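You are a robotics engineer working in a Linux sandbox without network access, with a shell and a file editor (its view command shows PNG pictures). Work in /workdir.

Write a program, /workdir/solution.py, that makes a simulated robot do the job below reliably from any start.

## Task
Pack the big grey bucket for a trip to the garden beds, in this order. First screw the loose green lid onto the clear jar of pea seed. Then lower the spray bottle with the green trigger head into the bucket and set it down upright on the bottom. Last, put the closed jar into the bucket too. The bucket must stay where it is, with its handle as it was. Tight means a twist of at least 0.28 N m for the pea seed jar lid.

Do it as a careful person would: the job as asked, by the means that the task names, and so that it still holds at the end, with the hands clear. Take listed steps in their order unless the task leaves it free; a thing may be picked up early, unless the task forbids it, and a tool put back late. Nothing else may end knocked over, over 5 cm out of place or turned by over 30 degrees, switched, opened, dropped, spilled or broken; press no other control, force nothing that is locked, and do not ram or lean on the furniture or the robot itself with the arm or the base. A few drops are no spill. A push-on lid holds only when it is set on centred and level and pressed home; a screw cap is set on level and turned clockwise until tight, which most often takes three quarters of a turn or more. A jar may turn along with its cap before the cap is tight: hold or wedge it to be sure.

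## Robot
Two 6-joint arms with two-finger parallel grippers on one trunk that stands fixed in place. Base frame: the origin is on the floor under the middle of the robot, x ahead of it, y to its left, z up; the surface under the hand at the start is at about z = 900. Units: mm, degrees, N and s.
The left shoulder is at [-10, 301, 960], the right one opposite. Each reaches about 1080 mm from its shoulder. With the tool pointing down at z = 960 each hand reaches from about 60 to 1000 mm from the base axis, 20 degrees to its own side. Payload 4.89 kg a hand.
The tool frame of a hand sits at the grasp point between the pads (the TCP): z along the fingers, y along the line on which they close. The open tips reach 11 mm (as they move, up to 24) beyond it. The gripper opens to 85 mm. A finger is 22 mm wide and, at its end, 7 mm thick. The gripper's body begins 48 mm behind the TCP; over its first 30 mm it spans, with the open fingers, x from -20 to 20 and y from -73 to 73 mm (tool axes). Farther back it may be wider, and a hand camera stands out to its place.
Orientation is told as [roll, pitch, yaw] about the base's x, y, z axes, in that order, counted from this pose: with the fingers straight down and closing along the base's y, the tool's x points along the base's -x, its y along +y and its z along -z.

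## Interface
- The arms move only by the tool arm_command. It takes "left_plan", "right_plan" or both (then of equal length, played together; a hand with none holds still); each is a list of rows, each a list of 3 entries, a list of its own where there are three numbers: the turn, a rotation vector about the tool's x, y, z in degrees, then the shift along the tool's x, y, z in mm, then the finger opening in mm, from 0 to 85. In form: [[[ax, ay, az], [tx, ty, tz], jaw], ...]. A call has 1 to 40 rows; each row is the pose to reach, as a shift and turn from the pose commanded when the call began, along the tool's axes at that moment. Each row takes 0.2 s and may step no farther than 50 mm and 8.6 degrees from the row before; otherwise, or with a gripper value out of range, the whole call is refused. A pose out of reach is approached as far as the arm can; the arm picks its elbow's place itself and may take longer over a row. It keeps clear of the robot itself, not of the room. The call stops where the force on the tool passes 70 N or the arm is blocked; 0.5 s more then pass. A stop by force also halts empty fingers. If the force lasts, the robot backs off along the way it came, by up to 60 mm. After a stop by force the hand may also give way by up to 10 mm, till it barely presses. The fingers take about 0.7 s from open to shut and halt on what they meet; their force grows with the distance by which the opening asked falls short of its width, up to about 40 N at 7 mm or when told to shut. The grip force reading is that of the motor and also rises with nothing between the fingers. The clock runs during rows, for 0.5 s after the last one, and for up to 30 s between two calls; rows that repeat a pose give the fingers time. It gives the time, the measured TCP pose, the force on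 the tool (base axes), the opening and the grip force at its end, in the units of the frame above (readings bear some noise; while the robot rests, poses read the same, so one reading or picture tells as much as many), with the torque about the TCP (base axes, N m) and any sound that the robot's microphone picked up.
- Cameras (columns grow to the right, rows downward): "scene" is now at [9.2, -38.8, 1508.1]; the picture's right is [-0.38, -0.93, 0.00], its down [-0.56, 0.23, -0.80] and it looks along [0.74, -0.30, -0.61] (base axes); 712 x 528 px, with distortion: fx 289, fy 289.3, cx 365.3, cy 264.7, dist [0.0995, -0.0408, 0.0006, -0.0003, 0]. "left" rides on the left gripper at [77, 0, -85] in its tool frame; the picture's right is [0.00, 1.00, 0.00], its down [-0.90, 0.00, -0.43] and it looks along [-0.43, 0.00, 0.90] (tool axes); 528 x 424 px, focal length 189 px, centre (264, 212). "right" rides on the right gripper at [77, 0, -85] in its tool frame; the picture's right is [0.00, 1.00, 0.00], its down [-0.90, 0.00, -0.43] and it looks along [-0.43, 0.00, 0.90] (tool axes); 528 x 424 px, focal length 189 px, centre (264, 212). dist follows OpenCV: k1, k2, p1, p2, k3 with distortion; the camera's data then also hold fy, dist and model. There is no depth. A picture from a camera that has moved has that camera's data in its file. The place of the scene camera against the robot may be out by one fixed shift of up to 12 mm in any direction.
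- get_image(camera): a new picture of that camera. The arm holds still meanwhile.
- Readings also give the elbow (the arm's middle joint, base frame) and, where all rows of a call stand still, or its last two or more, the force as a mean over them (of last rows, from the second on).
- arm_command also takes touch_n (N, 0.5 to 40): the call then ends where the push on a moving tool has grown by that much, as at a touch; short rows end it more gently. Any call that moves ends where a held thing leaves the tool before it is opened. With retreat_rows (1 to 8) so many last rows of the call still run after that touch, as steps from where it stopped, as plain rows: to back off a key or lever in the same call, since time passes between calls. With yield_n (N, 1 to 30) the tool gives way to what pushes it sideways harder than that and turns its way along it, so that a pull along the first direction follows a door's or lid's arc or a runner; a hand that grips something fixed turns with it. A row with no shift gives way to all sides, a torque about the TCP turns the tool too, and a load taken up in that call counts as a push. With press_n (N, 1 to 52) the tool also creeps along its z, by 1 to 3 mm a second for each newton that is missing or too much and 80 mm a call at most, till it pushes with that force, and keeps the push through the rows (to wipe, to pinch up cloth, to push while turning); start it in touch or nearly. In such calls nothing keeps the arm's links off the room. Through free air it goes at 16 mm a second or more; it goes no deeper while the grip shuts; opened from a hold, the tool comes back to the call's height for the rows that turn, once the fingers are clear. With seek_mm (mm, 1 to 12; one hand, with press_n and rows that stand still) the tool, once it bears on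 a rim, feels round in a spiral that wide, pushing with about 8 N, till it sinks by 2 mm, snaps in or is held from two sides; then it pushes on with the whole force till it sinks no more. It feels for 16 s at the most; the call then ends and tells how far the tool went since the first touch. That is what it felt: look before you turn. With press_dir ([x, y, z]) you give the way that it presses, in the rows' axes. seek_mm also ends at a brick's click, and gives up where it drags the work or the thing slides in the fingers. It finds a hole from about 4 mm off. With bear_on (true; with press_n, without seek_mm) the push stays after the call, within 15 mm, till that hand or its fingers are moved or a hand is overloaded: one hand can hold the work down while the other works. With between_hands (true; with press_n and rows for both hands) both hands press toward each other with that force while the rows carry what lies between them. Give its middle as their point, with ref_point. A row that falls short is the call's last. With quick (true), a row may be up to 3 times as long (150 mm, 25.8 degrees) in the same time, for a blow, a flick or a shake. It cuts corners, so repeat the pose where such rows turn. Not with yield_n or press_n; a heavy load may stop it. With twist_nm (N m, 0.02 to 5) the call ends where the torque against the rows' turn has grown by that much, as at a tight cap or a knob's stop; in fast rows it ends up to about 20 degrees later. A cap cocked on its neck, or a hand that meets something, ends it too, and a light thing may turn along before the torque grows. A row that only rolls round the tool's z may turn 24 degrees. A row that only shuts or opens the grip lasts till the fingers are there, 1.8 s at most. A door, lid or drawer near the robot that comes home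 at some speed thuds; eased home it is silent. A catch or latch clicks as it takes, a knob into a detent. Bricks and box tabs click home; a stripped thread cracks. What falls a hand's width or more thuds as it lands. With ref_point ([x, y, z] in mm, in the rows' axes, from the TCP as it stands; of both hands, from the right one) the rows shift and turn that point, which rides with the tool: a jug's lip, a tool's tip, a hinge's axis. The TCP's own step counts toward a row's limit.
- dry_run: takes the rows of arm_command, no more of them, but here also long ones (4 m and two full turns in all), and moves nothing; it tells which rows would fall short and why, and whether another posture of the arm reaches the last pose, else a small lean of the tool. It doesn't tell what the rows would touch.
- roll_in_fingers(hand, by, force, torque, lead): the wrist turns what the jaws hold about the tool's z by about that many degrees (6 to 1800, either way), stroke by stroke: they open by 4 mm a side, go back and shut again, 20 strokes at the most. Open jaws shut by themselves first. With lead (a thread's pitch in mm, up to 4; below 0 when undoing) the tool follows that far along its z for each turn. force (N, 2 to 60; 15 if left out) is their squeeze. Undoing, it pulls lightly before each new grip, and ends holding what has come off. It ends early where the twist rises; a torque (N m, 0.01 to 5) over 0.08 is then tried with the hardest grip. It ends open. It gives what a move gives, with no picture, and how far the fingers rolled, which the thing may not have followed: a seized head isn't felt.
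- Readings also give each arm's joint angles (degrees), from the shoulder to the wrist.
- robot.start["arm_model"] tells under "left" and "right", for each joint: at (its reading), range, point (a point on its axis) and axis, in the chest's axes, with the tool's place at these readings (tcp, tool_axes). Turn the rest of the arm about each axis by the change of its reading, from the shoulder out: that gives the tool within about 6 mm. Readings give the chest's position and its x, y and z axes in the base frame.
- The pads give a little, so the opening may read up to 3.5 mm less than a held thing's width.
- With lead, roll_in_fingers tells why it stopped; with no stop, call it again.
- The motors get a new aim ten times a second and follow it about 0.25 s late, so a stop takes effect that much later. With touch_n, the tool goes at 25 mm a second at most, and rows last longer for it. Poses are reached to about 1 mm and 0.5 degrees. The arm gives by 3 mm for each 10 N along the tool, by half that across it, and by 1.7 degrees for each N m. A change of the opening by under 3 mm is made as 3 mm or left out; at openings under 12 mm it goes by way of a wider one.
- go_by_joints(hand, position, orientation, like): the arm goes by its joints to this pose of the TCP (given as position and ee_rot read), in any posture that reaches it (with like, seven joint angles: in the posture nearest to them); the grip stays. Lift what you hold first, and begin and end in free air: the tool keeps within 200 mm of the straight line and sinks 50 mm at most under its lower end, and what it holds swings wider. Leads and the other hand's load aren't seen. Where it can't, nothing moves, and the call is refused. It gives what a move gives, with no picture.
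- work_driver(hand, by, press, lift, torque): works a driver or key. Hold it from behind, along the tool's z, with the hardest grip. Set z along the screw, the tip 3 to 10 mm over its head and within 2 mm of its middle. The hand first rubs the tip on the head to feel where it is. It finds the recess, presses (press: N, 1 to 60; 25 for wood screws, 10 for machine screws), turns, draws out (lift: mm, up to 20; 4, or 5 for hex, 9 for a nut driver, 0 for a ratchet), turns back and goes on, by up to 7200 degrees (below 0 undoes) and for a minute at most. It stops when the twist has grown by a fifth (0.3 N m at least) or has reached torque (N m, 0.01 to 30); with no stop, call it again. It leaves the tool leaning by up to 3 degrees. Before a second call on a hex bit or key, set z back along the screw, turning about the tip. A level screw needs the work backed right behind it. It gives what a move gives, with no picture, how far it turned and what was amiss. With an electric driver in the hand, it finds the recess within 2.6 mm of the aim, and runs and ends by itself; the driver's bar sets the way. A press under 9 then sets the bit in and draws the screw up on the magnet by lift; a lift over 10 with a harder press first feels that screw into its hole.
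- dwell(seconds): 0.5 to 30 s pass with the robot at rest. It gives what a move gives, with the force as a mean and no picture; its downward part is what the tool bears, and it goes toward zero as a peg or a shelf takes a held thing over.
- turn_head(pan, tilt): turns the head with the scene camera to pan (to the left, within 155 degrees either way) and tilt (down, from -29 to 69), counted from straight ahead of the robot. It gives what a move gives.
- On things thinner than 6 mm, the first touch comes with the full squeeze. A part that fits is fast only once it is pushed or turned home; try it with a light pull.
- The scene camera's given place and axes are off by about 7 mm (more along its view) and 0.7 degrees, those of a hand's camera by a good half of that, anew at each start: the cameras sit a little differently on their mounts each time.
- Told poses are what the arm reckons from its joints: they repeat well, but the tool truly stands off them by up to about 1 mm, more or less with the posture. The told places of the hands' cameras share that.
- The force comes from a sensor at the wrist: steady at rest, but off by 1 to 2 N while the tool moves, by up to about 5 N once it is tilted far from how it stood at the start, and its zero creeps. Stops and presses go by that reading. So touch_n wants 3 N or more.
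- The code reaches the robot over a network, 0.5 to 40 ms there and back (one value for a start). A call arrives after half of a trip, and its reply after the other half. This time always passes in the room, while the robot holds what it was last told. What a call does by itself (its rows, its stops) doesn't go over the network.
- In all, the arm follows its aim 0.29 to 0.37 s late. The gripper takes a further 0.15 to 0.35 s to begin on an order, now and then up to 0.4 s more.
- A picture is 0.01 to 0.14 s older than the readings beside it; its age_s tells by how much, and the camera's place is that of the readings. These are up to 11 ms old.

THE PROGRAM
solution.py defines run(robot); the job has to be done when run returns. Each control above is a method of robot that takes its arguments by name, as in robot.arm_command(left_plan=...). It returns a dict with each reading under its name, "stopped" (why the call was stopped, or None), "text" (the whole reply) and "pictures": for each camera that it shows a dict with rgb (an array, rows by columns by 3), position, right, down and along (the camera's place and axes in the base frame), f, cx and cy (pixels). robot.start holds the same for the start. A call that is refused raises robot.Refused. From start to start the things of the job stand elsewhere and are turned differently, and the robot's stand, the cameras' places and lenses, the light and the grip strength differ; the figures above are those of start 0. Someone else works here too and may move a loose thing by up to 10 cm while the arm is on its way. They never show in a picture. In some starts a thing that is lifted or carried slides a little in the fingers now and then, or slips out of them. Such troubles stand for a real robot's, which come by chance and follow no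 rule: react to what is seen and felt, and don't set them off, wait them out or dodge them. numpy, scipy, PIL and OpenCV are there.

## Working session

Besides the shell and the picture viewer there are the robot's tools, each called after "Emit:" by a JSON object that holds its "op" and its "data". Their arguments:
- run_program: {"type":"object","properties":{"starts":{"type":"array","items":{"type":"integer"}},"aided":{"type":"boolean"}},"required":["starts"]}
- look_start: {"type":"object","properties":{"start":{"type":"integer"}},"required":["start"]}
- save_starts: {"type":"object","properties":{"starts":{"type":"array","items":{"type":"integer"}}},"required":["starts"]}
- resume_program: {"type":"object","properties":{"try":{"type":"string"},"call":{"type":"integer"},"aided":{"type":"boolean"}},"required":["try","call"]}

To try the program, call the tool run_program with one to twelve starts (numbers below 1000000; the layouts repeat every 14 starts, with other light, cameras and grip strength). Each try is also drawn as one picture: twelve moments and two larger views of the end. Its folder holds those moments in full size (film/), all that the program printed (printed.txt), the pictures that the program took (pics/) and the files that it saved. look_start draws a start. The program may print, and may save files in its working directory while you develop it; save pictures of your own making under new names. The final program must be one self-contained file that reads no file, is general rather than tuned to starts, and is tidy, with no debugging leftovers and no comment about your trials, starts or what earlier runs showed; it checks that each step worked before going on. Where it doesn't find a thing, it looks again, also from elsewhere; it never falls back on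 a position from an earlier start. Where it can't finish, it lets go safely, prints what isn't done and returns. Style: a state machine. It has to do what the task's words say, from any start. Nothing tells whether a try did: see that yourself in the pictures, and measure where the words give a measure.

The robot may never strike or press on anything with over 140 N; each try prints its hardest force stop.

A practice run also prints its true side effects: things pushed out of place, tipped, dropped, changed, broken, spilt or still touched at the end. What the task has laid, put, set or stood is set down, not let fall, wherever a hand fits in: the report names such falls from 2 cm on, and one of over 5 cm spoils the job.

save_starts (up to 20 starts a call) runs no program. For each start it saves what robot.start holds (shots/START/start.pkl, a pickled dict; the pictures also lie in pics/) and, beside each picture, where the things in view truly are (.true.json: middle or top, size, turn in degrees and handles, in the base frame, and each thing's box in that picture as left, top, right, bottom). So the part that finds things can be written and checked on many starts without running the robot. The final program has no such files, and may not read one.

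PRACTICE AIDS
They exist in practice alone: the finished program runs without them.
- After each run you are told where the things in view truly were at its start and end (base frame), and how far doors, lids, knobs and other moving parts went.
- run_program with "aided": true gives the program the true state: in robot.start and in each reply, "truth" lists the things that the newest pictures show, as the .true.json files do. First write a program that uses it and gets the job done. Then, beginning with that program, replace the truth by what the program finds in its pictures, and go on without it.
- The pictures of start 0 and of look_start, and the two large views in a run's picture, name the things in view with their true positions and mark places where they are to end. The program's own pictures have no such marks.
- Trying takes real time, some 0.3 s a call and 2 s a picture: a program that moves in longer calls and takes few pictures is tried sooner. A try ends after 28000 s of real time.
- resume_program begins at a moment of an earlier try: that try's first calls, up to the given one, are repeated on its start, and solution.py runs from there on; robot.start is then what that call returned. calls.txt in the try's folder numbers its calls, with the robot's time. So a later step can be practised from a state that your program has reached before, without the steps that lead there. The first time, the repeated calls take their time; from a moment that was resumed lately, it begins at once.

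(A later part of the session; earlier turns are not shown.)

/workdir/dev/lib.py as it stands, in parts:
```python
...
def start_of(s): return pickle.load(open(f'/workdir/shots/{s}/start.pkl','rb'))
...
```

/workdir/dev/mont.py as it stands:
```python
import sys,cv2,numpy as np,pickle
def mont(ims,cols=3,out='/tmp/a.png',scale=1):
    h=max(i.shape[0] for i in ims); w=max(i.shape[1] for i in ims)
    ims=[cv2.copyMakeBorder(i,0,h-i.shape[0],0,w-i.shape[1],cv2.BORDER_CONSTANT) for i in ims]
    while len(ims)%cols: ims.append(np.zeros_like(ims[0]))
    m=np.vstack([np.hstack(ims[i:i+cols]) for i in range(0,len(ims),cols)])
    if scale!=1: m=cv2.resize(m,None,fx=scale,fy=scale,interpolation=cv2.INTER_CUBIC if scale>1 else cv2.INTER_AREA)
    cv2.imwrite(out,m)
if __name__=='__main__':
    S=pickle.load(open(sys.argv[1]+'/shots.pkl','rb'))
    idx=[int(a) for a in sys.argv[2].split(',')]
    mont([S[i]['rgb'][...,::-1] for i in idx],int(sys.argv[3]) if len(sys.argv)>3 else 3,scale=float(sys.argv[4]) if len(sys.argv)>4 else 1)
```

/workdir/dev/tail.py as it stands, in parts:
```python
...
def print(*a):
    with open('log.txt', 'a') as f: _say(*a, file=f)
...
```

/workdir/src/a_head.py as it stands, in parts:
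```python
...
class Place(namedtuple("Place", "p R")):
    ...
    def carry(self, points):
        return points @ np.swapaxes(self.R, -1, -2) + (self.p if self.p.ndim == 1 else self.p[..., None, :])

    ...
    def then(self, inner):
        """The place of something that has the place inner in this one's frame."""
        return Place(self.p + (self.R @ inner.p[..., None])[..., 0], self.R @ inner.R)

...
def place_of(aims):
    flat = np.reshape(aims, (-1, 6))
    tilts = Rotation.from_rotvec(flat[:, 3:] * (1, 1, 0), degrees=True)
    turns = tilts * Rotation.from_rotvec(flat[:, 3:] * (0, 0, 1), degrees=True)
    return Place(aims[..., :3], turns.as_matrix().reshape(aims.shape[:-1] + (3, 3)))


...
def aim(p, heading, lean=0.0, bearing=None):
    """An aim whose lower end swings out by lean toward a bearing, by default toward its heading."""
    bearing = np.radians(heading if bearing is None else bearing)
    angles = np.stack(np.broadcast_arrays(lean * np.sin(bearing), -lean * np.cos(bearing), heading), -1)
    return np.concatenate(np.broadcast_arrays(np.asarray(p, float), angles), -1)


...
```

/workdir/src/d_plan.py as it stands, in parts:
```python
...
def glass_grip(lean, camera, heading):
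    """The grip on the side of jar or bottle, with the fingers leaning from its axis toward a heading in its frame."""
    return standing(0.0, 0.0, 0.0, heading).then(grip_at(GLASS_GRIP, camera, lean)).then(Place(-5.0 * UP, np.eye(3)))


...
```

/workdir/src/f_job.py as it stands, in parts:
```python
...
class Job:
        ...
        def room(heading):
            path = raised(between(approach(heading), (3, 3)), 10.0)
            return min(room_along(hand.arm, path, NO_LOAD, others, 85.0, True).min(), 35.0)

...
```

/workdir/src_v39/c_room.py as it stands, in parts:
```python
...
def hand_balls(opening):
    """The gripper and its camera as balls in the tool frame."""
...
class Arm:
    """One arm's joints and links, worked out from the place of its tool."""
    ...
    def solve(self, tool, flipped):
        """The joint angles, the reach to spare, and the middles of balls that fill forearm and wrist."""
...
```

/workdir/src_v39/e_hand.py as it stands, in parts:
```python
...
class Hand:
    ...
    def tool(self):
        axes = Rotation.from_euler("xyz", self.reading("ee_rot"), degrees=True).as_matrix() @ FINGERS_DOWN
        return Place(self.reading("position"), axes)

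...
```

```bash
cd /workdir && grep -h "row 26\|can't take" runs/042_start24/log.txt runs/042_start20/log.txt | head -3 | cut -c1-300; for s in 14 17 18 23 25 26; do grep -h -B4 "touch.*\[ 5[34]" runs/042_start$s/log.txt | grep "LYING\|touch stopped" | cut -c1-160; done; python3 - <<'E'
exec(open('/workdir/dev/lib.py').read())
a=Arm(start_of(1),'right'); print(a.base,a.upper,a.lower,a.sideways,a.wrist,a.hand,a.sense,a.ranges)
def off(tool,pts,rad):
    j,sp,links=a.solve(tool,False); A,B=links[...,0,:],links[...,7,:]
    d=(B-A)[...,None,:]; rel=pts-A[...,None,:]; sh=np.clip(np.sum(rel*d,-1)/np.sum(d*d,-1),0,1)
    return (np.linalg.norm(rel-sh[...,None]*d,axis=-1)-rad).min(-1),j
hb=hand_balls(73)
for lean,cam in((80,180),(70,0)):
  g=glass_grip(lean,cam,0)
  for h in range(-180,180,20):
    aims=aim((540,-300,960),h)[None]; P=place_of(aims); tool=P.then(g)
    o,j=off(tool,tool.carry(hb[:,:3]),hb[:,3])
    print(lean,h,'hand',o,'head',off(tool,P.carry(np.array([[0,0,212.]])),0)[0],'room',a.room(tool,{},73),j[0])
E
```

```text
   #57 arm_command ['right hand out of reach, approached as far as the arm can: row 26 (row 26: the arm would meet the ro']
   #90 arm_command ['right hand out of reach, approached as far as the arm can: row 26 (row 26: the arm would meet the ro']
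   #123 arm_command ['right hand out of reach, approached as far as the arm can: row 26 (row 26: the arm would meet the ro']
   [16] bottle [ 773.9 -633.5 -175.4] LYING sup 0.49 err [111.7   8.5 -90.4]
   touch stopped in row 12 (right hand): the force on the tool change [ 540.5 -300.   912.5   -0.2   -0.1  164.9] [ 0.4  0.3 -5.3]
   [15] bottle [ 651.4 -372.7  177.8] LYING sup 0.58 err [110.8  -3.7  89.8]
   touch stopped in row 17 (right hand): the force on the tool change [ 540.8 -300.3  901.4   -0.     0.   157.5] [-0.3 -4.5 -9.5]
   [27] bottle [ 574.6 -569.2  106.5] LYING sup 0.51 err [  30.  -108.   -89.5]
   touch stopped in row 18 (right hand): the force on the tool change [ 539.6 -300.1  900.8   -0.1    0.3  106.2] [ 1.7 -1.2 -2.3]
   [15] bottle [ 814.7 -519.5  164.5] LYING sup 0.54 err [110.3 -20.8  89.5]
   touch stopped in row 15 (right hand): the force on the tool change [ 539.9 -299.6  905.3    0.    -0.   164.9] [ 5.4  2.2 -8.3]
   [15] bottle [ 661.9 -398.9  178.9] LYING sup 0.53 err [108.2  -0.9  90.9]
   touch stopped in row 17 (right hand): the force on the tool change [ 539.6 -300.4  903.3   -0.3    0.1  159.2] [ 0.2  2.1 -6.1]
   [21] bottle [ 598.1 -362.7  132.9] LYING sup 0.61 err [ 74.8 -81.5 -90.1]
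   touch stopped in row 18 (right hand): the force on the tool change [ 539.5 -300.4  901.8   -0.2    0.2  133.5] [-0.1 -1.4 -7.1]
[  59.9 -420.1  960.2] 425.02212031911904 391.97534185549193 134.02919930581513 99.98608282517918 242.00642 1.0 [[-170.  170.]
 [ -95.  112.]
 [   0.    0.]
 [   2.  164.]
 [ -66.  273.]
 [-170.  170.]
 [-175.  175.]]
80 -180 hand [127.2] head [135.4] room [111.7] [-1.1 48.4 -0.  52.  20.4 91.1 -0.2]
80 -160 hand [97.3] head [82.] room [106.6] [  5.5  49.    0.   50.9  20.2 104.2  -2.6]
80 -140 hand [71.7] head [44.9] room [126.9] [ 11.8  46.1   0.   56.2  23.7 117.7  -5.3]
80 -120 hand [54.3] head [53.1] room [85.] [ 17.5  40.3   0.   66.6  30.3 131.7  -9. ]
80 -100 hand [36.2] head [79.3] room [41.1] [ 22.3  32.3   0.   80.5  41.  146.3 -15.3]
80 -80 hand [13.2] head [100.4] room [-4.3] [ 25.7  21.8   0.   98.6  63.4 161.4 -31.7]
80 -60 hand [44.5] head [197.1] room [-28.5] [  26.7   19.8    0.   124.3  162.   169.5 -108.1]
80 -40 hand [70.9] head [224.5] room [23.6] [  23.9   26.5    0.   130.4  225.1  152.1 -160.5]
80 -20 hand [95.3] head [267.3] room [5.4] [  14.5   22.9    0.   141.1  241.9  123.9 -173.2]
80 0 hand [99.] head [326.5] room [-13.2] [ -3.4  19.7  -0.  150.2 249.9  86.6 179.4]
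80 20 hand [100.9] head [377.3] room [13.] [-23.5  18.4  -0.  153.1 247.8  47.3 170.7]
80 40 hand [114.2] head [401.7] room [-3.5] [-34.   15.8  -0.  150.3 223.6  18.8 148.9]
80 60 hand [128.8] head [385.3] room [-25.9] [-35.4  -4.5  -0.  136.8 104.1  11.4  61.3]
80 80 hand [128.7] head [359.5] room [13.4] [-32.4   8.8  -0.  114.7  58.3  24.5  22.8]
80 100 hand [128.5] head [332.] room [55.5] [-27.4  20.4  -0.   98.6  45.2  38.5  12.8]
80 120 hand [128.2] head [293.7] room [95.9] [-21.3  30.   -0.   83.7  36.5  52.    7.9]
80 140 hand [127.9] head [246.] room [135.3] [-14.7  38.2  -0.   70.2  29.4  65.1   4.7]
80 160 hand [127.6] head [191.9] room [146.7] [-7.9 44.5 -0.  59.  23.8 78.1  2.1]
70 -180 hand [127.2] head [146.3] room [-13.8] [ -1.1  42.8  -0.   56.6  29.3  91.1 179.6]
70 -160 hand [124.2] head [99.6] room [0.4] [  5.3  43.3   0.   55.8  29.7 103.8 174.9]
70 -140 hand [113.] head [70.5] room [16.7] [ 11.4  40.4   0.   60.9  33.8 116.7 169.4]
70 -120 hand [96.3] head [69.] room [38.3] [ 16.9  34.7   0.   71.   42.2 130.  162.2]
70 -100 hand [74.9] head [78.9] room [50.2] [ 21.5  26.6   0.   85.   56.4 143.3 150.8]
70 -80 hand [60.2] head [93.7] room [13.7] [ 24.6  16.8   0.  103.1  85.2 155.4 127.3]
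70 -60 hand [54.1] head [171.] room [1.5] [ 25.4  13.1   0.  122.8 148.3 159.5  76.7]
70 -40 hand [75.6] head [227.2] room [40.9] [ 22.4  15.6   0.  132.7 200.2 146.4  33.2]
70 -20 hand [110.] head [275.7] room [66.2] [ 13.3  12.2   0.  141.9 220.6 121.   12.6]
70 0 hand [111.1] head [337.7] room [42.6] [ -3.3   7.3  -0.  149.8 227.1  86.9  -1.1]
70 20 hand [115.6] head [386.7] room [34.1] [-21.5   3.9  -0.  152.6 220.6  51.5 -16.9]
70 40 hand [127.9] head [402.4] room [20.6] [-31.7  -0.7  -0.  149.7 189.8  26.9 -45.9]
70 60 hand [128.7] head [377.4] room [0.9] [ -33.6   -7.    -0.   136.8  120.    20.3 -100.4]
70 80 hand [128.6] head [351.] room [26.2] [ -31.1    3.3   -0.   117.4   76.    28.7 -138.4]
70 100 hand [128.4] head [326.9] room [59.7] [ -26.4   14.9   -0.   101.    57.4   40.8 -155.1]
70 120 hand [128.2] head [292.5] room [32.1] [ -20.6   24.8   -0.    86.3   46.3   53.4 -164.3]
70 140 hand [127.9] head [248.6] room [13.1] [ -14.3   32.9   -0.    73.3   38.3   65.9 -170.6]
70 160 hand [127.5] head [198.3] room [-2.2] [  -7.7   39.1   -0.    62.9   32.5   78.5 -175.7]
```

```bash
cd /workdir; ls; ls src dev; cat dev/build.sh; wc -l src/* dev/final_v39.py solution.py
```

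```text
dev
pics
runs
shots
solution.py
src
src_v15
src_v20
src_v23
src_v26
src_v28
src_v31
src_v39
start0
dev:
base.py
both.sh
build.sh
e1.py
e2.py
e3.py
e4.py
fault_bucket.py
fault_cock.py
fault_drop.py
fault_flip.py
fault_mix.py
fault_mix2.py
fault_tip.py
fault_tip_look.py
fault_tip_run.py
fault_topple.py
fault_topple_look.py
fb.py
fb2.py
fb3.py
fb4.py
final_v39.py
geo.py
ih.py
inhand.pkl
kin.py
lib.py
lying2.py
lyingfit.py
mont.py
pre.py
probe.py
regress.py
showfail.py
stub.py
stub_bottle.py
stub_fallen.py
stub_lid.py
tail.py
troubles.sh
vis.py

src:
a_head.py
b_vision.py
c_room.py
d_plan.py
e_hand.py
f_job.py
#!/bin/bash
cd /workdir
python3 - "$@" <<'PY'
import sys, glob, re, ast
parts = [open(p).read().strip('\n') for p in sorted(glob.glob('src/*.py'))]
text = '\n\n\n'.join(parts) + '\n'
if sys.argv[1:2] == ['dev']:
    text += ''.join(open(p).read() for p in ['dev/tail.py'] + sys.argv[2:])
else:
    text = ''.join(l for l in text.splitlines(True) if not l.lstrip().startswith('NOTE('))
ast.parse(text)
open('solution.py', 'w').write(text)
print(len(text.splitlines()), 'lines; longest', max(map(len, text.splitlines())))
PY
   163 src/a_head.py
   430 src/b_vision.py
   119 src/c_room.py
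   154 src/d_plan.py
   154 src/e_hand.py
   571 src/f_job.py
  1529 dev/final_v39.py
  1695 solution.py
  4815 total
```

```bash
cd /workdir; cp dev/final_v39.py solution.py; cat src/a_head.py src/c_room.py
```

```text
"""Pack the bucket: screw the lid onto the pea jar, stand the spray bottle in the bucket, add the jar.

The states run in this order:

    survey -> measure -> take_lid -> hold_jar -> seat_lid -> screw_lid -> leave_jar
           -> measure -> pack_bottle -> pack_jar -> inspect

The right hand holds the jar while the left one turns the lid. A lid that is upside down, on its edge
or hemmed in is first laid ready (turn_lid_over, shift_lid), and one that already sits on the jar is
gripped and tried there (reach_lid). A jar that has fallen over or is hemmed in is stood ready
(shift_jar), and so is a fallen bottle (stand_bottle). A step whose check fails leads to recover,
which frees the hands and has the table surveyed anew. A state that comes round too often leads
to give_up.

Lengths are in mm and angles in degrees, in the base frame unless a name says otherwise.
"""
import copy
import itertools
import math
from collections import Counter, namedtuple

import cv2
import numpy as np
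from scipy.optimize import differential_evolution, least_squares
from scipy.spatial.transform import Rotation

# ---------------------------------------------------------------------------------------------
# The things. Heights count from the surface that a thing stands on.
# ---------------------------------------------------------------------------------------------
TABLE, TABLE_EDGE = 900.0, 330.0
TABLE_TOP = np.array([[300.0, -800.0], [1100.0, 600.0]])  # the corners of the part that is searched
NEARBY = 170.0                                           # how far from its last place a thing is looked for

LID_RADIUS, LID_HEIGHT = 28.75, 15.2
JAR_RADIUS, JAR_CLOSED_HEIGHT = 34.0, 106.8
BAND_RADIUS, BAND_HEIGHT = 27.0, 87.7                    # the green band under the jar's neck
BOTTLE_RADIUS, BOTTLE_HEIGHT = 37.0, 225.0
BOTTLE_PROFILE = [(0.0, 36.0), (112.0, 36.0), (134.0, 29.0), (156.0, 14.0)]   # heights and radii of its tinted body
HEAD_MIDDLE = 212.0                                      # of the bottle's trigger head
LID_GRIP, JAR_GRIP, GLASS_GRIP, HEAD_GRIP = 23.5, 104.0, 70.0, 205.0   # where the TCP is when each is held
BUCKET_HEIGHT, BUCKET_FLOOR = 265.0, 4.0
BUCKET_FOOT_RADIUS, BUCKET_RIM_RADIUS, BUCKET_FLARE = 101.0, 136.0, 0.11

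UP = np.array([0.0, 0.0, 1.0])
FINGERS_DOWN = np.diag([-1.0, 1.0, -1.0])
CAMERA_ON_TOOL = np.array([77.0, 0.0, -85.0])
LINK_RADIUS, TRUNK_RADIUS = 48.0, 140.0
ROOMY, TIGHT = 30.0, 3.0                                 # the room that is wished for, and the least that will do
STAND_OFF = 60.0                                         # how far short of a grip the hand has a last look


class Trouble(Exception):
    """A step did not work."""


# ---------------------------------------------------------------------------------------------
# Geometry
# ---------------------------------------------------------------------------------------------
def unit(v):
    return v / np.linalg.norm(v, axis=-1, keepdims=True)


def wrap(angle):
    return (angle + 180.0) % 360.0 - 180.0


def turn(axis, angle):
    return Rotation.from_rotvec(np.multiply(axis, angle), degrees=True).as_matrix()


def toward(heading):
    return np.array([math.cos(math.radians(heading)), math.sin(math.radians(heading)), 0.0])


def heading_of(v):
    return math.degrees(math.atan2(v[1], v[0]))


def at_height(p, z):
    return np.array([p[0], p[1], z], float)


def apart(a, b):
    """Distance as seen from above."""
    return math.hypot(a[0] - b[0], a[1] - b[1])


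def circle(radius, z, count=48):
    a = np.linspace(0.0, 2.0 * math.pi, count, endpoint=False)
    return np.c_[radius * np.cos(a), radius * np.sin(a), np.full(count, float(z))]


def lattice(xs, ys, zs):
    return np.stack(np.meshgrid(xs, ys, zs, indexing="ij"), -1).reshape(-1, 3).astype(float)


def rounded_box(low, high, radius):
    directions = unit(np.array([d for d in lattice(*[(-1, 0, 1)] * 3) if d.any()]))
    corners = lattice(*zip(np.add(low, radius), np.subtract(high, radius)))
    return (corners[:, None] + radius * directions).reshape(-1, 3)


class Place(namedtuple("Place", "p R")):
    """Position and axes of a thing or a tool, or an array of them."""

    def carry(self, points):
        return points @ np.swapaxes(self.R, -1, -2) + (self.p if self.p.ndim == 1 else self.p[..., None, :])

    def local(self, points):
        return (points - self.p) @ self.R

    def then(self, inner):
        """The place of something that has the place inner in this one's frame."""
        return Place(self.p + (self.R @ inner.p[..., None])[..., 0], self.R @ inner.R)

    def inverse(self):
        return Place(-self.p @ self.R, self.R.T)

    @property
    def heading(self):
        return aim_of(self)[5]

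    @property
    def tilt(self):
        return math.degrees(math.acos(np.clip(self.R[2, 2], -1.0, 1.0)))


def standing(x, y, z=TABLE, heading=0.0):
    return Place(np.array([x, y, z], float), turn(UP, heading))


# An aim is six numbers: a position, a tilt about x and y, and a heading. It places the thing in
# the hand or, if there is none, the upright counterpart of the tool.
def place_of(aims):
    flat = np.reshape(aims, (-1, 6))
    tilts = Rotation.from_rotvec(flat[:, 3:] * (1, 1, 0), degrees=True)
    turns = tilts * Rotation.from_rotvec(flat[:, 3:] * (0, 0, 1), degrees=True)
    return Place(aims[..., :3], turns.as_matrix().reshape(aims.shape[:-1] + (3, 3)))


def aim_of(place):
    tilt = unit(np.cross(UP, place.R[:, 2]) + (1e-12, 0.0, 0.0)) * place.tilt
    return np.r_[place.p, tilt[:2], heading_of(turn(tilt, 1.0).T @ place.R[:, 0])]


def aim(p, heading, lean=0.0, bearing=None):
    """An aim whose lower end swings out by lean toward a bearing, by default toward its heading."""
    bearing = np.radians(heading if bearing is None else bearing)
    angles = np.stack(np.broadcast_arrays(lean * np.sin(bearing), -lean * np.cos(bearing), heading), -1)
    return np.concatenate(np.broadcast_arrays(np.asarray(p, float), angles), -1)


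def raised(aims, by):
    return aims + (0.0, 0.0, by, 0.0, 0.0, 0.0)


def between(waypoints, counts):
    """Aims along straight legs between waypoints, so many to each leg."""
    legs = [waypoints[..., :1, :]]
    for i, count in enumerate(counts):
        shares = np.linspace(0.0, 1.0, count + 1)[1:, None]
        legs.append(waypoints[..., i:i + 1, :] * (1.0 - shares) + waypoints[..., i + 1:i + 2, :] * shares)
    return np.concatenate(legs, -2)


# ---------------------------------------------------------------------------------------------
# Room to move. Arrays of places with any leading axes are judged at once.
# ---------------------------------------------------------------------------------------------
def balls(points, radius):
    return np.c_[points, np.full(len(points), float(radius))]


def hand_balls(opening):
    """The gripper and its camera as balls in the tool frame."""
    tip, pad = np.interp(opening, [22, 58, 75, 85], [23, 20, 15, 11]), opening / 2
    joints = np.array([[0, pad + 3, tip - 7], [0, pad + 5, tip - 32], [0, pad + 24, tip - 45], [0, 61, -80]])
    finger = between(joints, (2, 2, 4))
    fingers = [finger * (1, side, 1) + (x, 0, 0) for side in (-1, 1) for x in (-9, 9)]
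    return np.r_[balls(np.concatenate(fingers), 7), balls(lattice([0], [-25, 0, 25], [-70, -90]), 22),
                 balls(lattice([0], [0], np.arange(-115, -241, -25)), 40),
                 balls(lattice([-45], [-10, 10], [-89, -101, -113]), 10), balls(lattice([50], [0], [-105]), 14),
                 balls(lattice([70, 89], [-7, 7], [-89, -100, -110]), 8)]


# A solid is a list of upright slabs with round ends: from x, to x, radius, from z, to z.
Body = namedtuple("Body", "slabs balls")
BODIES = {
    "lid": Body([(0, 0, LID_RADIUS, 0, LID_HEIGHT)], balls(circle(LID_RADIUS - 7, 7, 12), 8)),
    "jar": Body([(0, 0, JAR_RADIUS, 0, 80), (0, 0, LID_RADIUS, 0, JAR_CLOSED_HEIGHT)],
                np.r_[balls(circle(JAR_RADIUS - 5, 5, 12), 5), balls(lattice([0], [0], [34, 55, 76]), JAR_RADIUS)]),
    "bottle": Body([(0, 0, BOTTLE_RADIUS, 0, 125), (0, 0, 27, 0, 145), (0, 0, 17, 0, 195), (36, 42, 8, 150, 205),
                    (-27, 47, 13, 190, BOTTLE_HEIGHT)],
                   np.r_[balls(circle(BOTTLE_RADIUS - 5, 5, 12), 5), balls(lattice([0], [0], [37, 60, 83, 106]), 37),
                         balls(lattice([-24, 10, 45], [0], [HEAD_MIDDLE]), 14),
                         balls(lattice([40], [0], [160, 185]), 10)]),
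}


def off_slab(points, slab):
    x0, x1, radius, z0, z1 = slab
    x, y, z = np.moveaxis(points, -1, 0)
    beside = np.sqrt((x - np.clip(x, x0, x1)) ** 2 + y * y) - radius
    beyond = np.maximum(z0 - z, z - z1)
    return np.where((beside > 0) & (beyond > 0), np.sqrt(beside * beside + beyond * beyond), np.maximum(beside, beyond))


def off_bucket(points):
    """Distance to the bucket's wall and to the ring that holds its rim, spout and hanging handle."""
    r, z = np.sqrt(points[..., 0] ** 2 + points[..., 1] ** 2), points[..., 2]
    wall = np.abs(r - BUCKET_FOOT_RADIUS + 2.0 - BUCKET_FLARE * z) - 2.0
    beside, beyond = np.maximum(np.abs(r - 142.0) - 14.0, 0.0), np.maximum(np.abs(z - BUCKET_HEIGHT + 20.0) - 20.0, 0.0)
    return np.minimum(np.where(z < BUCKET_HEIGHT, wall, np.inf), np.sqrt(beside * beside + beyond * beyond))


def off_things(things, points, radii):
    """The least distance from a set of balls to the things, given by name and place."""
    least = np.full(points.shape[:-2], np.inf)
    for name, thing in things.items():
        local = thing.local(points)
        for distance in [off_bucket(local)] if name == "bucket" else [off_slab(local, s) for s in BODIES[name].slabs]:
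            least = np.minimum(least, (distance - radii).min(-1))
    return least


class Arm:
    """One arm's joints and links, worked out from the place of its tool."""

    def __init__(self, start, side):
        model = start["arm_model"][side]
        points, axes = np.add(model["point"], start["chest position"]), np.array(model["axis"])
        across = unit(axes[1])
        self.base, self.sense, self.ranges = points[0], axes[0][2], np.array(model["range"])
        self.upper, self.lower = (np.linalg.norm(np.cross(points[j] - points[i], across)) for i, j in ((1, 3), (3, 4)))
        self.sideways = abs((points[5] - points[0]) @ across)
        self.wrist = np.linalg.norm(np.cross(points[6] - points[5], axes[6]))
        self.hand = abs((np.add(model["tcp"], start["chest position"]) - points[5]) @ axes[6])

    def bearing(self, point):
        return heading_of(point - self.base)

    def solve(self, tool, flipped):
        """The joint angles, the reach to spare, and the middles of balls that fill forearm and wrist."""
        def dot(a, b):
            return np.sum(a * b, -1)

        fingers = tool.R[..., 2]
        wrist = tool.p - self.hand * fingers
        x, y, _ = np.moveaxis(wrist - self.base, -1, 0)
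        swing = np.arctan2(y, x) - np.arcsin(np.clip(self.sense * self.sideways / np.hypot(x, y), -1.0, 1.0))
        out = np.stack([np.cos(swing), np.sin(swing), 0.0 * swing], -1)
        across = np.cross(UP, out)
        link = unit(np.cross(fingers, across) + 1e-9) * (-1.0 if flipped else 1.0)
        bend = wrist - self.wrist * link
        far, high = dot(bend - self.base, out), bend[..., 2] - self.base[2]
        span = np.hypot(far, high)
        upper, lower = self.upper, self.lower
        elbow = np.arccos(np.clip((span ** 2 - upper ** 2 - lower ** 2) / (2.0 * upper * lower), -1.0, 1.0))
        shoulder = np.arctan2(far, high) - np.arctan2(lower * np.sin(elbow), upper + lower * np.cos(elbow))
        joints = np.degrees(np.stack([
            self.sense * swing, shoulder, 0.0 * swing, elbow,
            math.pi / 2 + shoulder + elbow - np.arctan2(dot(link, out), link[..., 2]),
            np.arctan2(dot(fingers, np.cross(across, link)), self.sense * dot(fingers, across)),
            self.sense * np.arctan2(dot(tool.R[..., 1], link), -dot(tool.R[..., 0], link))], -1))
        joints[..., 4] = wrap(joints[..., 4] - self.ranges[4].mean()) + self.ranges[4].mean()
        corners = [self.base + upper * (np.sin(shoulder)[..., None] * out + np.cos(shoulder)[..., None] * UP),
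                   bend - self.sense * self.sideways * across, bend, wrist]
        spare = np.minimum(upper + lower - span, np.hypot(x, y) - self.sideways - 30.0)
        return joints, spare, between(np.stack(corners, -2), (7, 3, 2))

    def room(self, tool, things, opening, flipped=False):
        """For each place along paths of the tool: how far, in mm or its like, the arm is from any trouble."""
        joints, spare, links = self.solve(tool, flipped)
        joints = np.unwrap(joints, period=360.0, axis=-2)
        leeway = np.minimum(joints - self.ranges[:, 0], self.ranges[:, 1] - joints)[..., [0, 1, 3, 4, 6]].min(-1)
        leeway = np.minimum(leeway, 70.0 - np.abs(np.abs(joints[..., 5]) - 90.0))
        hand = hand_balls(opening)
        points = np.concatenate([tool.carry(hand[:, :3]), links], -2)
        radii = np.r_[hand[:, 3], np.full(links.shape[-2], LINK_RADIUS)]
        over_table = np.where(points[..., 0] > TABLE_EDGE - radii, points[..., 2] - radii - TABLE, np.inf).min(-1)
        off_trunk = (np.hypot(points[..., 0], points[..., 1]) - radii).min(-1) - TRUNK_RADIUS
        off_all = off_things(things, points, radii)
        return np.min([1.5 * (spare - 8.0), 3.0 * leeway, 3.0 * over_table, off_trunk, off_all], 0)
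```

```bash
cd /workdir; cat src/d_plan.py src/e_hand.py
```

```text
# ---------------------------------------------------------------------------------------------
# Planning. A grip is the place of the tool in the frame of what it holds.
# ---------------------------------------------------------------------------------------------
Plan = namedtuple("Plan", "room path load")


class Load(namedtuple("Load", "name grip shape width approach release")):
    """A thing in a grip, with what the hand's camera sees of it and the openings on it, before and after."""

    def by(self, grip):
        return self._replace(grip=grip)


def grip_at(height, heading=0.0, lean=0.0):
    """The grip on a thing's axis with the fingers leaning along its x."""
    return place_of(aim((0.0, 0.0, height), heading, lean, 0.0)).then(Place(np.zeros(3), FINGERS_DOWN))


def corner_grip(lean):
    """The grip on the lid with leaning fingers, whose lowest corners are just above its lower face."""
    axes = grip_at(0.0, 0.0, lean).R
    return Place(2.5 * UP - axes @ (math.copysign(11.0, lean), 0.0, 20.0), axes)


def glass_grip(lean, camera, heading):
    """The grip on the side of jar or bottle, with the fingers leaning from its axis toward a heading in its frame."""
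    return standing(0.0, 0.0, 0.0, heading).then(grip_at(GLASS_GRIP, camera, lean)).then(Place(-5.0 * UP, np.eye(3)))


NO_LOAD = Load(None, grip_at(0.0), None, 0.0, 85.0, 85.0)
LID = Load("lid", grip_at(LID_GRIP), LID_SHAPE, 57.0, 78.0, 72.0)
JAR = Load("jar", grip_at(JAR_GRIP), CAPPED_SHAPE, 57.0, 78.0, 68.0)
GLASS = Load("jar", glass_grip(45.0, 0.0, 0.0), None, 2.0 * JAR_RADIUS, 85.0, 85.0)
BOTTLE = Load("bottle", grip_at(HEAD_GRIP), HEAD_SHAPE, 24.0, 60.0, 42.0)
FLANK = Load("bottle", glass_grip(90.0, 180.0, 0.0), None, 72.0, 85.0, 85.0)


def short_of(tool, by):
    """The aim of an empty hand so far back from a place of the tool."""
    return aim_of(Place(tool.p - by * tool.R[:, 2], tool.R @ FINGERS_DOWN))


def other_than(things, *names):
    return {name: place for name, place in things.items() if name not in names}


def room_for_load(aims, load, things):
    spheres = BODIES[load.name].balls
    return off_things(other_than(things, load.name), place_of(aims).carry(spheres[:, :3]), spheres[:, 3])


def room_along(arm, aims, load, things, opening, flipped=False):
    """The room that arm and load have at each aim of one or more paths."""
    room = arm.room(place_of(aims).then(load.grip), other_than(things, load.name), opening, flipped)
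    return np.minimum(room, room_for_load(aims, load, things)) if load.name else room


def roomiest(judge, bounds):
    """The numbers within bounds for which judge, given many sets at once, finds the most room."""
    def cramp(numbers):
        room, cost = judge(numbers)
        least = room.min(-1)
        return cost - least + 3.0 * np.log(np.exp((least[:, None] - room) / 3.0).sum(-1))

    found = differential_evolution(cramp, bounds, maxiter=45, popsize=10, tol=0.0, seed=0, polish=False,
                                   recombination=0.9, vectorized=True, updating="deferred")
    return found.x[:, None]


LOWERING_BOUNDS = [(30, 58), (-270, 270), (-270, 270), (-80, 80), (-80, 80), (0.5, 4), (0, 35), (0.5, 3)]


def lowering(arm, bucket, numbers):
    """Paths from above the rim to the bucket's floor. They end straight down, but may begin tilted to spare reach."""
    radius, direction, heading, entry_x, entry_y, slide_rate, tilt, tilt_rate = numbers[:, :, None]
    high = np.linspace(1.0, 0.0, 13)
    free = np.maximum(1.2 * high - 0.2, 0.0)
    spot_x, spot_y = radius * np.cos(np.radians(direction)), radius * np.sin(np.radians(direction))
    foot = np.stack(np.broadcast_arrays(spot_x + (entry_x - spot_x) * free ** slide_rate,
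                                        spot_y + (entry_y - spot_y) * free ** slide_rate,
                                        BUCKET_FLOOR + high * (BUCKET_HEIGHT + 22.0 + 0.6 * tilt)), -1)
    return aim(bucket.p + foot, heading, tilt * free ** tilt_rate, arm.bearing(bucket.p))


def judge_lowering(arm, load, things, numbers, lead_in=None):
    """The room along each lowering, and what else speaks against it."""
    path = lowering(arm, things["bucket"], numbers)
    if lead_in is not None:
        path = np.concatenate([lead_in, path], 1)
    room = room_along(arm, path, load, things, load.release)
    radius, direction, heading, tilt = numbers[[0, 1, 2, 6]]
    if load.name == "jar":
        return room, 0.03 * tilt
    left_for_jar = np.interp(np.abs(wrap(heading - direction)), [0, 60, 120, 180], [10, 16, 11, 1]) + (radius - 48) / 2
    return np.c_[room, left_for_jar], 0.2 * tilt


def plan_lowering(arm, load, things, like=None):
    """The best way into the bucket for a gripped load, if asked with a heading like a given one."""
    headings = (-270, 270) if like is None else (like - 20, like + 20)
    best = roomiest(lambda numbers: judge_lowering(arm, load, things, numbers),
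                    LOWERING_BOUNDS[:2] + [headings] + LOWERING_BOUNDS[3:])
    return Plan(judge_lowering(arm, load, things, best)[0].min(), lowering(arm, things["bucket"], best)[0], load)


def plan_head_grip(arm, things, side, camera):
    """The best lean for a grip on the bottle's head from behind (side 0) or from the nozzle (side 180)."""
    bottle = aim_of(things["bottle"])
    ahead = bottle[5] + wrap(arm.bearing(things["bucket"].p) + side - bottle[5])

    def load_for(lean):
        return BOTTLE.by(grip_at(HEAD_GRIP, camera, -lean if side else lean))

    def judge(numbers):
        load = load_for(numbers[-1][:, None])
        fingers = things["bottle"].then(load.grip).R[:, 0, :, 2]
        before = aim(bottle[:3] - STAND_OFF * fingers, bottle[5])
        turned = aim(at_height(0.25 * arm.base + 0.75 * bottle[:3], TABLE + 100.0), numbers[2])
        lead_in = np.broadcast_arrays(before, bottle, raised(bottle, 50.0), turned)
        return judge_lowering(arm, load, things, numbers[:-1], between(np.stack(lead_in, 1), (1, 1, 3)))

    leans = (10, 33) if side else (10, 39)               # more would bring the palm onto the head
    best = roomiest(judge, LOWERING_BOUNDS[:2] + [(ahead - 75, ahead + 75)] + LOWERING_BOUNDS[3:] + [leans])
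    room, cost = judge(best)
    return Plan(room.min() - cost[0], lowering(arm, things["bucket"], best[:-1])[0], load_for(best[-1, 0]))


def plan_travel(arm, start, goal, load, things, opening, flipped):
    """The shortest roomy route between two aims: straight, or up, across and down."""
    routes, pulls = [], (0.0, 0.15, 0.3, -0.3)           # toward the shoulder, as shares of the distance
    for heading in start[5] + wrap(goal[5] - start[5]) + np.array([0.0, -360.0, 360.0]):
        end = np.r_[goal[:5], heading]
        routes.append([start, start, end, end])
        for level, *pull in itertools.product((0, 1050, 1130, 1200, 1270, 1340), pulls, pulls):
            over = np.array([start, end])
            over[:, :2] += np.c_[pull] * (arm.base[:2] - over[:, :2])
            over[:, 2] = np.maximum(over[:, 2], level or over[:, 2].max())
            routes.append([start, over[0], over[1], end])
    routes = np.array(routes)
    aims = between(routes, (8, 24, 8))
    room = room_along(arm, aims, load, things, opening, flipped)
    steps = np.linalg.norm(np.diff(aims, axis=1, prepend=aims[:, :1]) * (1, 1, 1, 3, 3, 2), axis=2)
    gone = np.cumsum(steps, 1)
    near_ends = np.minimum(room[0, 0] + 0.1 * gone, room[:, -1].max() + 0.1 * (gone[:, -1:] - gone))
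    cost = gone[:, -1] + 50.0 * (np.minimum(near_ends, ROOMY) - room).max(1)
    if load.name:                                        # a load keeps well over other things and off the table's edge
        low = np.maximum(TIGHT - room_for_load(raised(aims, -ROOMY), load, things), 0.0)
        near_edge = np.maximum(TABLE_EDGE + 200.0 - aims[..., 0], 0.0)
        cost += np.sum(steps * (0.5 * low + 0.02 * near_edge), 1)
    best = np.argmin(cost)
    cramped_start = max(2.0 * TIGHT - room[0, 0], 0.0)
    return Plan(room[best].min() + cramped_start, routes[best], load)


# ---------------------------------------------------------------------------------------------
# Moving
# ---------------------------------------------------------------------------------------------
PARKED = {"left": aim((400.0, 420.0, 1330.0), 0.0), "right": aim((400.0, -450.0, 1330.0), 0.0)}
LEVEL_LEAN = 87.0                                        # of a hand that holds the jar from the side
WRIST_TURNED = aim((540.0, -330.0, 1350.0), 205.0, LEVEL_LEAN, 25.0)


def camera_at(point, *angles):
    """The aim of an empty hand that brings its camera to a point."""
    return aim(point - place_of(aim(point, *angles)).R @ FINGERS_DOWN @ CAMERA_ON_TOOL, *angles)


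def vantage(target, heading, lean, distance):
    """The aim of an empty hand whose camera sees a target from a distance, clear of the fingers."""
    sight = turn(UP, heading) @ turn((0, 1, 0), -lean - 15.0) @ -UP
    return camera_at(target - distance * sight, heading, lean)


class Hand:
    """One arm with its gripper and camera. Both hands share the readings and the places of the things."""

    def __init__(self, robot, side, readings, things):
        self.robot, self.side, self.readings, self.things = robot, side, readings, things
        self.arm, self.camera = Arm(robot.start, side), Camera(robot.start["pictures"][side])
        self.load, self.flipped, self.opening = NO_LOAD, False, 85.0
        self.trail = []                                  # the way by which the tool went into close quarters

    def reading(self, name):
        return np.asarray(self.readings[f"{self.side}_{name}"], float)

    @property
    def tool(self):
        axes = Rotation.from_euler("xyz", self.reading("ee_rot"), degrees=True).as_matrix() @ FINGERS_DOWN
        return Place(self.reading("position"), axes)

    @property
    def aim(self):
        return aim_of(self.tool.then(self.load.grip.inverse()))

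    @property
    def gap(self):
        return float(self.reading("finger_gap"))

    def room(self, aims, load=None, flipped=None):
        return room_along(self.arm, np.asarray(aims), load or self.load, self.things, max(self.gap, self.opening),
                          self.flipped if flipped is None else flipped)

    def room_to_take(self, load, place):
        """The room, up to what is wished for, to reach for a thing and to lift it from under the bucket's rim."""
        tool = place.then(load.grip)
        shifts = np.array([-STAND_OFF * tool.R[:, 2], -30.0 * tool.R[:, 2], 10.0 * UP, STAND_OFF * UP])
        tools = Place(tool.p + shifts, np.array([tool.R] * len(shifts)))
        for_arm = self.arm.room(tools, other_than(self.things, load.name), max(self.gap, self.opening), self.flipped)
        for_load = room_for_load(raised(aim_of(place), STAND_OFF), load, {"bucket": self.things["bucket"]})
        return min(for_arm.min(), for_load, ROOMY)

    def look(self):
        reply = self.robot.get_image(camera=self.side)
        self.readings.update(reply)
        return View(reply["pictures"][self.side], self.camera)

    def command(self, turns, shifts, **options):
        """Plays rows and tells why they were stopped, if they were."""
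        rows = [[list(map(float, w)), list(map(float, d)), self.opening] for w, d in zip(turns, shifts)]
        self.readings.update(self.robot.arm_command(**{f"{self.side}_plan": rows}, **options))
        return self.readings["stopped"]

    def keep_still(self, **options):
        return self.command(np.zeros((3, 3)), np.zeros((3, 3)), **options)

    def set_fingers(self, opening):
        self.opening = float(opening)
        self.keep_still()

    def follow(self, waypoints, step=30.0, **options):
        """Goes through aims by steps of so many mm, and tells why it was stopped, if it was."""
        here, waypoints = self.aim, np.array(waypoints, float)
        waypoints[:, 5] -= 360.0 * round((waypoints[0, 5] - here[5]) / 360.0)
        waypoints = np.r_[[here], waypoints]
        legs = np.diff(waypoints, axis=0)
        turns = np.linalg.norm(legs[:, 3:5], axis=1) + np.abs(legs[:, 5])
        shifts = np.linalg.norm(legs[:, :3], axis=1) + np.radians(turns) * np.linalg.norm(self.load.grip.p)
        counts = np.ceil(np.maximum(shifts / step, turns / 5.0) + 1e-6).astype(int)
        tools = place_of(between(waypoints, counts)).then(self.load.grip)
        for first in range(1, len(tools.p), 28):
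            rows = np.minimum(np.arange(first, min(first + 28, len(tools.p) + 1)), len(tools.p) - 1)
            relative = self.tool.inverse().then(Place(tools.p[rows], tools.R[rows]))
            stopped = self.command(Rotation.from_matrix(relative.R).as_rotvec(degrees=True), relative.p, **options)
            if not stopped and np.linalg.norm(self.tool.p - tools.p[rows[-1]]) > 8.0:
                stopped = "it fell short of its path"
            if stopped:
                break
        reached = np.argmin(np.linalg.norm(tools.p - self.tool.p, axis=1))
        self.trail += [Place(tools.p[i], tools.R[i]) for i in np.r_[0, np.cumsum(counts)] if i < reached] + [self.tool]
        return stopped

    def move(self, *waypoints, **options):
        stopped = self.follow(waypoints, **options)
        if stopped:
            raise Trouble(f"the {self.side} arm was stopped: {stopped}")

    def withdraw(self):
        """Goes back along the trail, which is shifted as far as the tool has been since."""
        if self.trail:
            shift, held = self.tool.then(self.trail[-1].inverse()), self.load.grip.inverse()
            way = np.array([aim_of(shift.then(place).then(held)) for place in reversed(self.trail)])
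            way[:, 5] = np.unwrap(way[:, 5], period=360.0)
            self.go(way, 12.0)

    def legs_to(self, *goals):
        """The legs of a route round the things to the first of the goals that has room, else to the roomiest."""
        plans = []
        for goal in goals:
            if self.room([goal])[0] > TIGHT:
                plans.append(plan_travel(self.arm, self.aim, goal, self.load, self.things,
                                         max(self.gap, self.opening), self.flipped))
                if plans[-1].room > ROOMY / 2:
                    break
        plan = max(plans, key=lambda p: p.room, default=None)
        if plan is None or plan.room < TIGHT:
            raise Trouble(f"the {self.side} arm has no clear way to go")
        return [leg for leg in zip(plan.path, plan.path[1:]) if np.abs(leg[1] - leg[0]).max() > 0.01]

    def go(self, way, step=None):
        """Moves for good: the way is not to be retraced."""
        try:
            self.move(*way, step=step or (25.0 if self.load.name else 40.0))
        finally:
            self.trail = []

    def travel(self, *goals):
        for leg in self.legs_to(*goals):
            self.go(leg)

    def change_posture(self, goal, flipped):
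        """Turns the wrist over, high above the table."""
        tool = place_of(goal).then(NO_LOAD.grip)
        angles = Rotation.from_matrix(tool.R @ FINGERS_DOWN).as_euler("xyz", degrees=True)
        self.readings.update(self.robot.go_by_joints(
            hand=self.side, position=tool.p.tolist(), orientation=angles.tolist(),
            like=self.arm.solve(tool, flipped)[0].tolist()))
        self.flipped = bool(self.reading("joint angles")[5] < 0.0)
        if self.flipped != flipped:
            raise Trouble(f"the {self.side} wrist did not turn over")

    def park(self):
        if self.flipped:
            self.travel(WRIST_TURNED)
            self.change_posture(PARKED[self.side], False)
        elif np.abs(self.aim - PARKED[self.side]).max() > 5.0:
            self.travel(PARKED[self.side])
```

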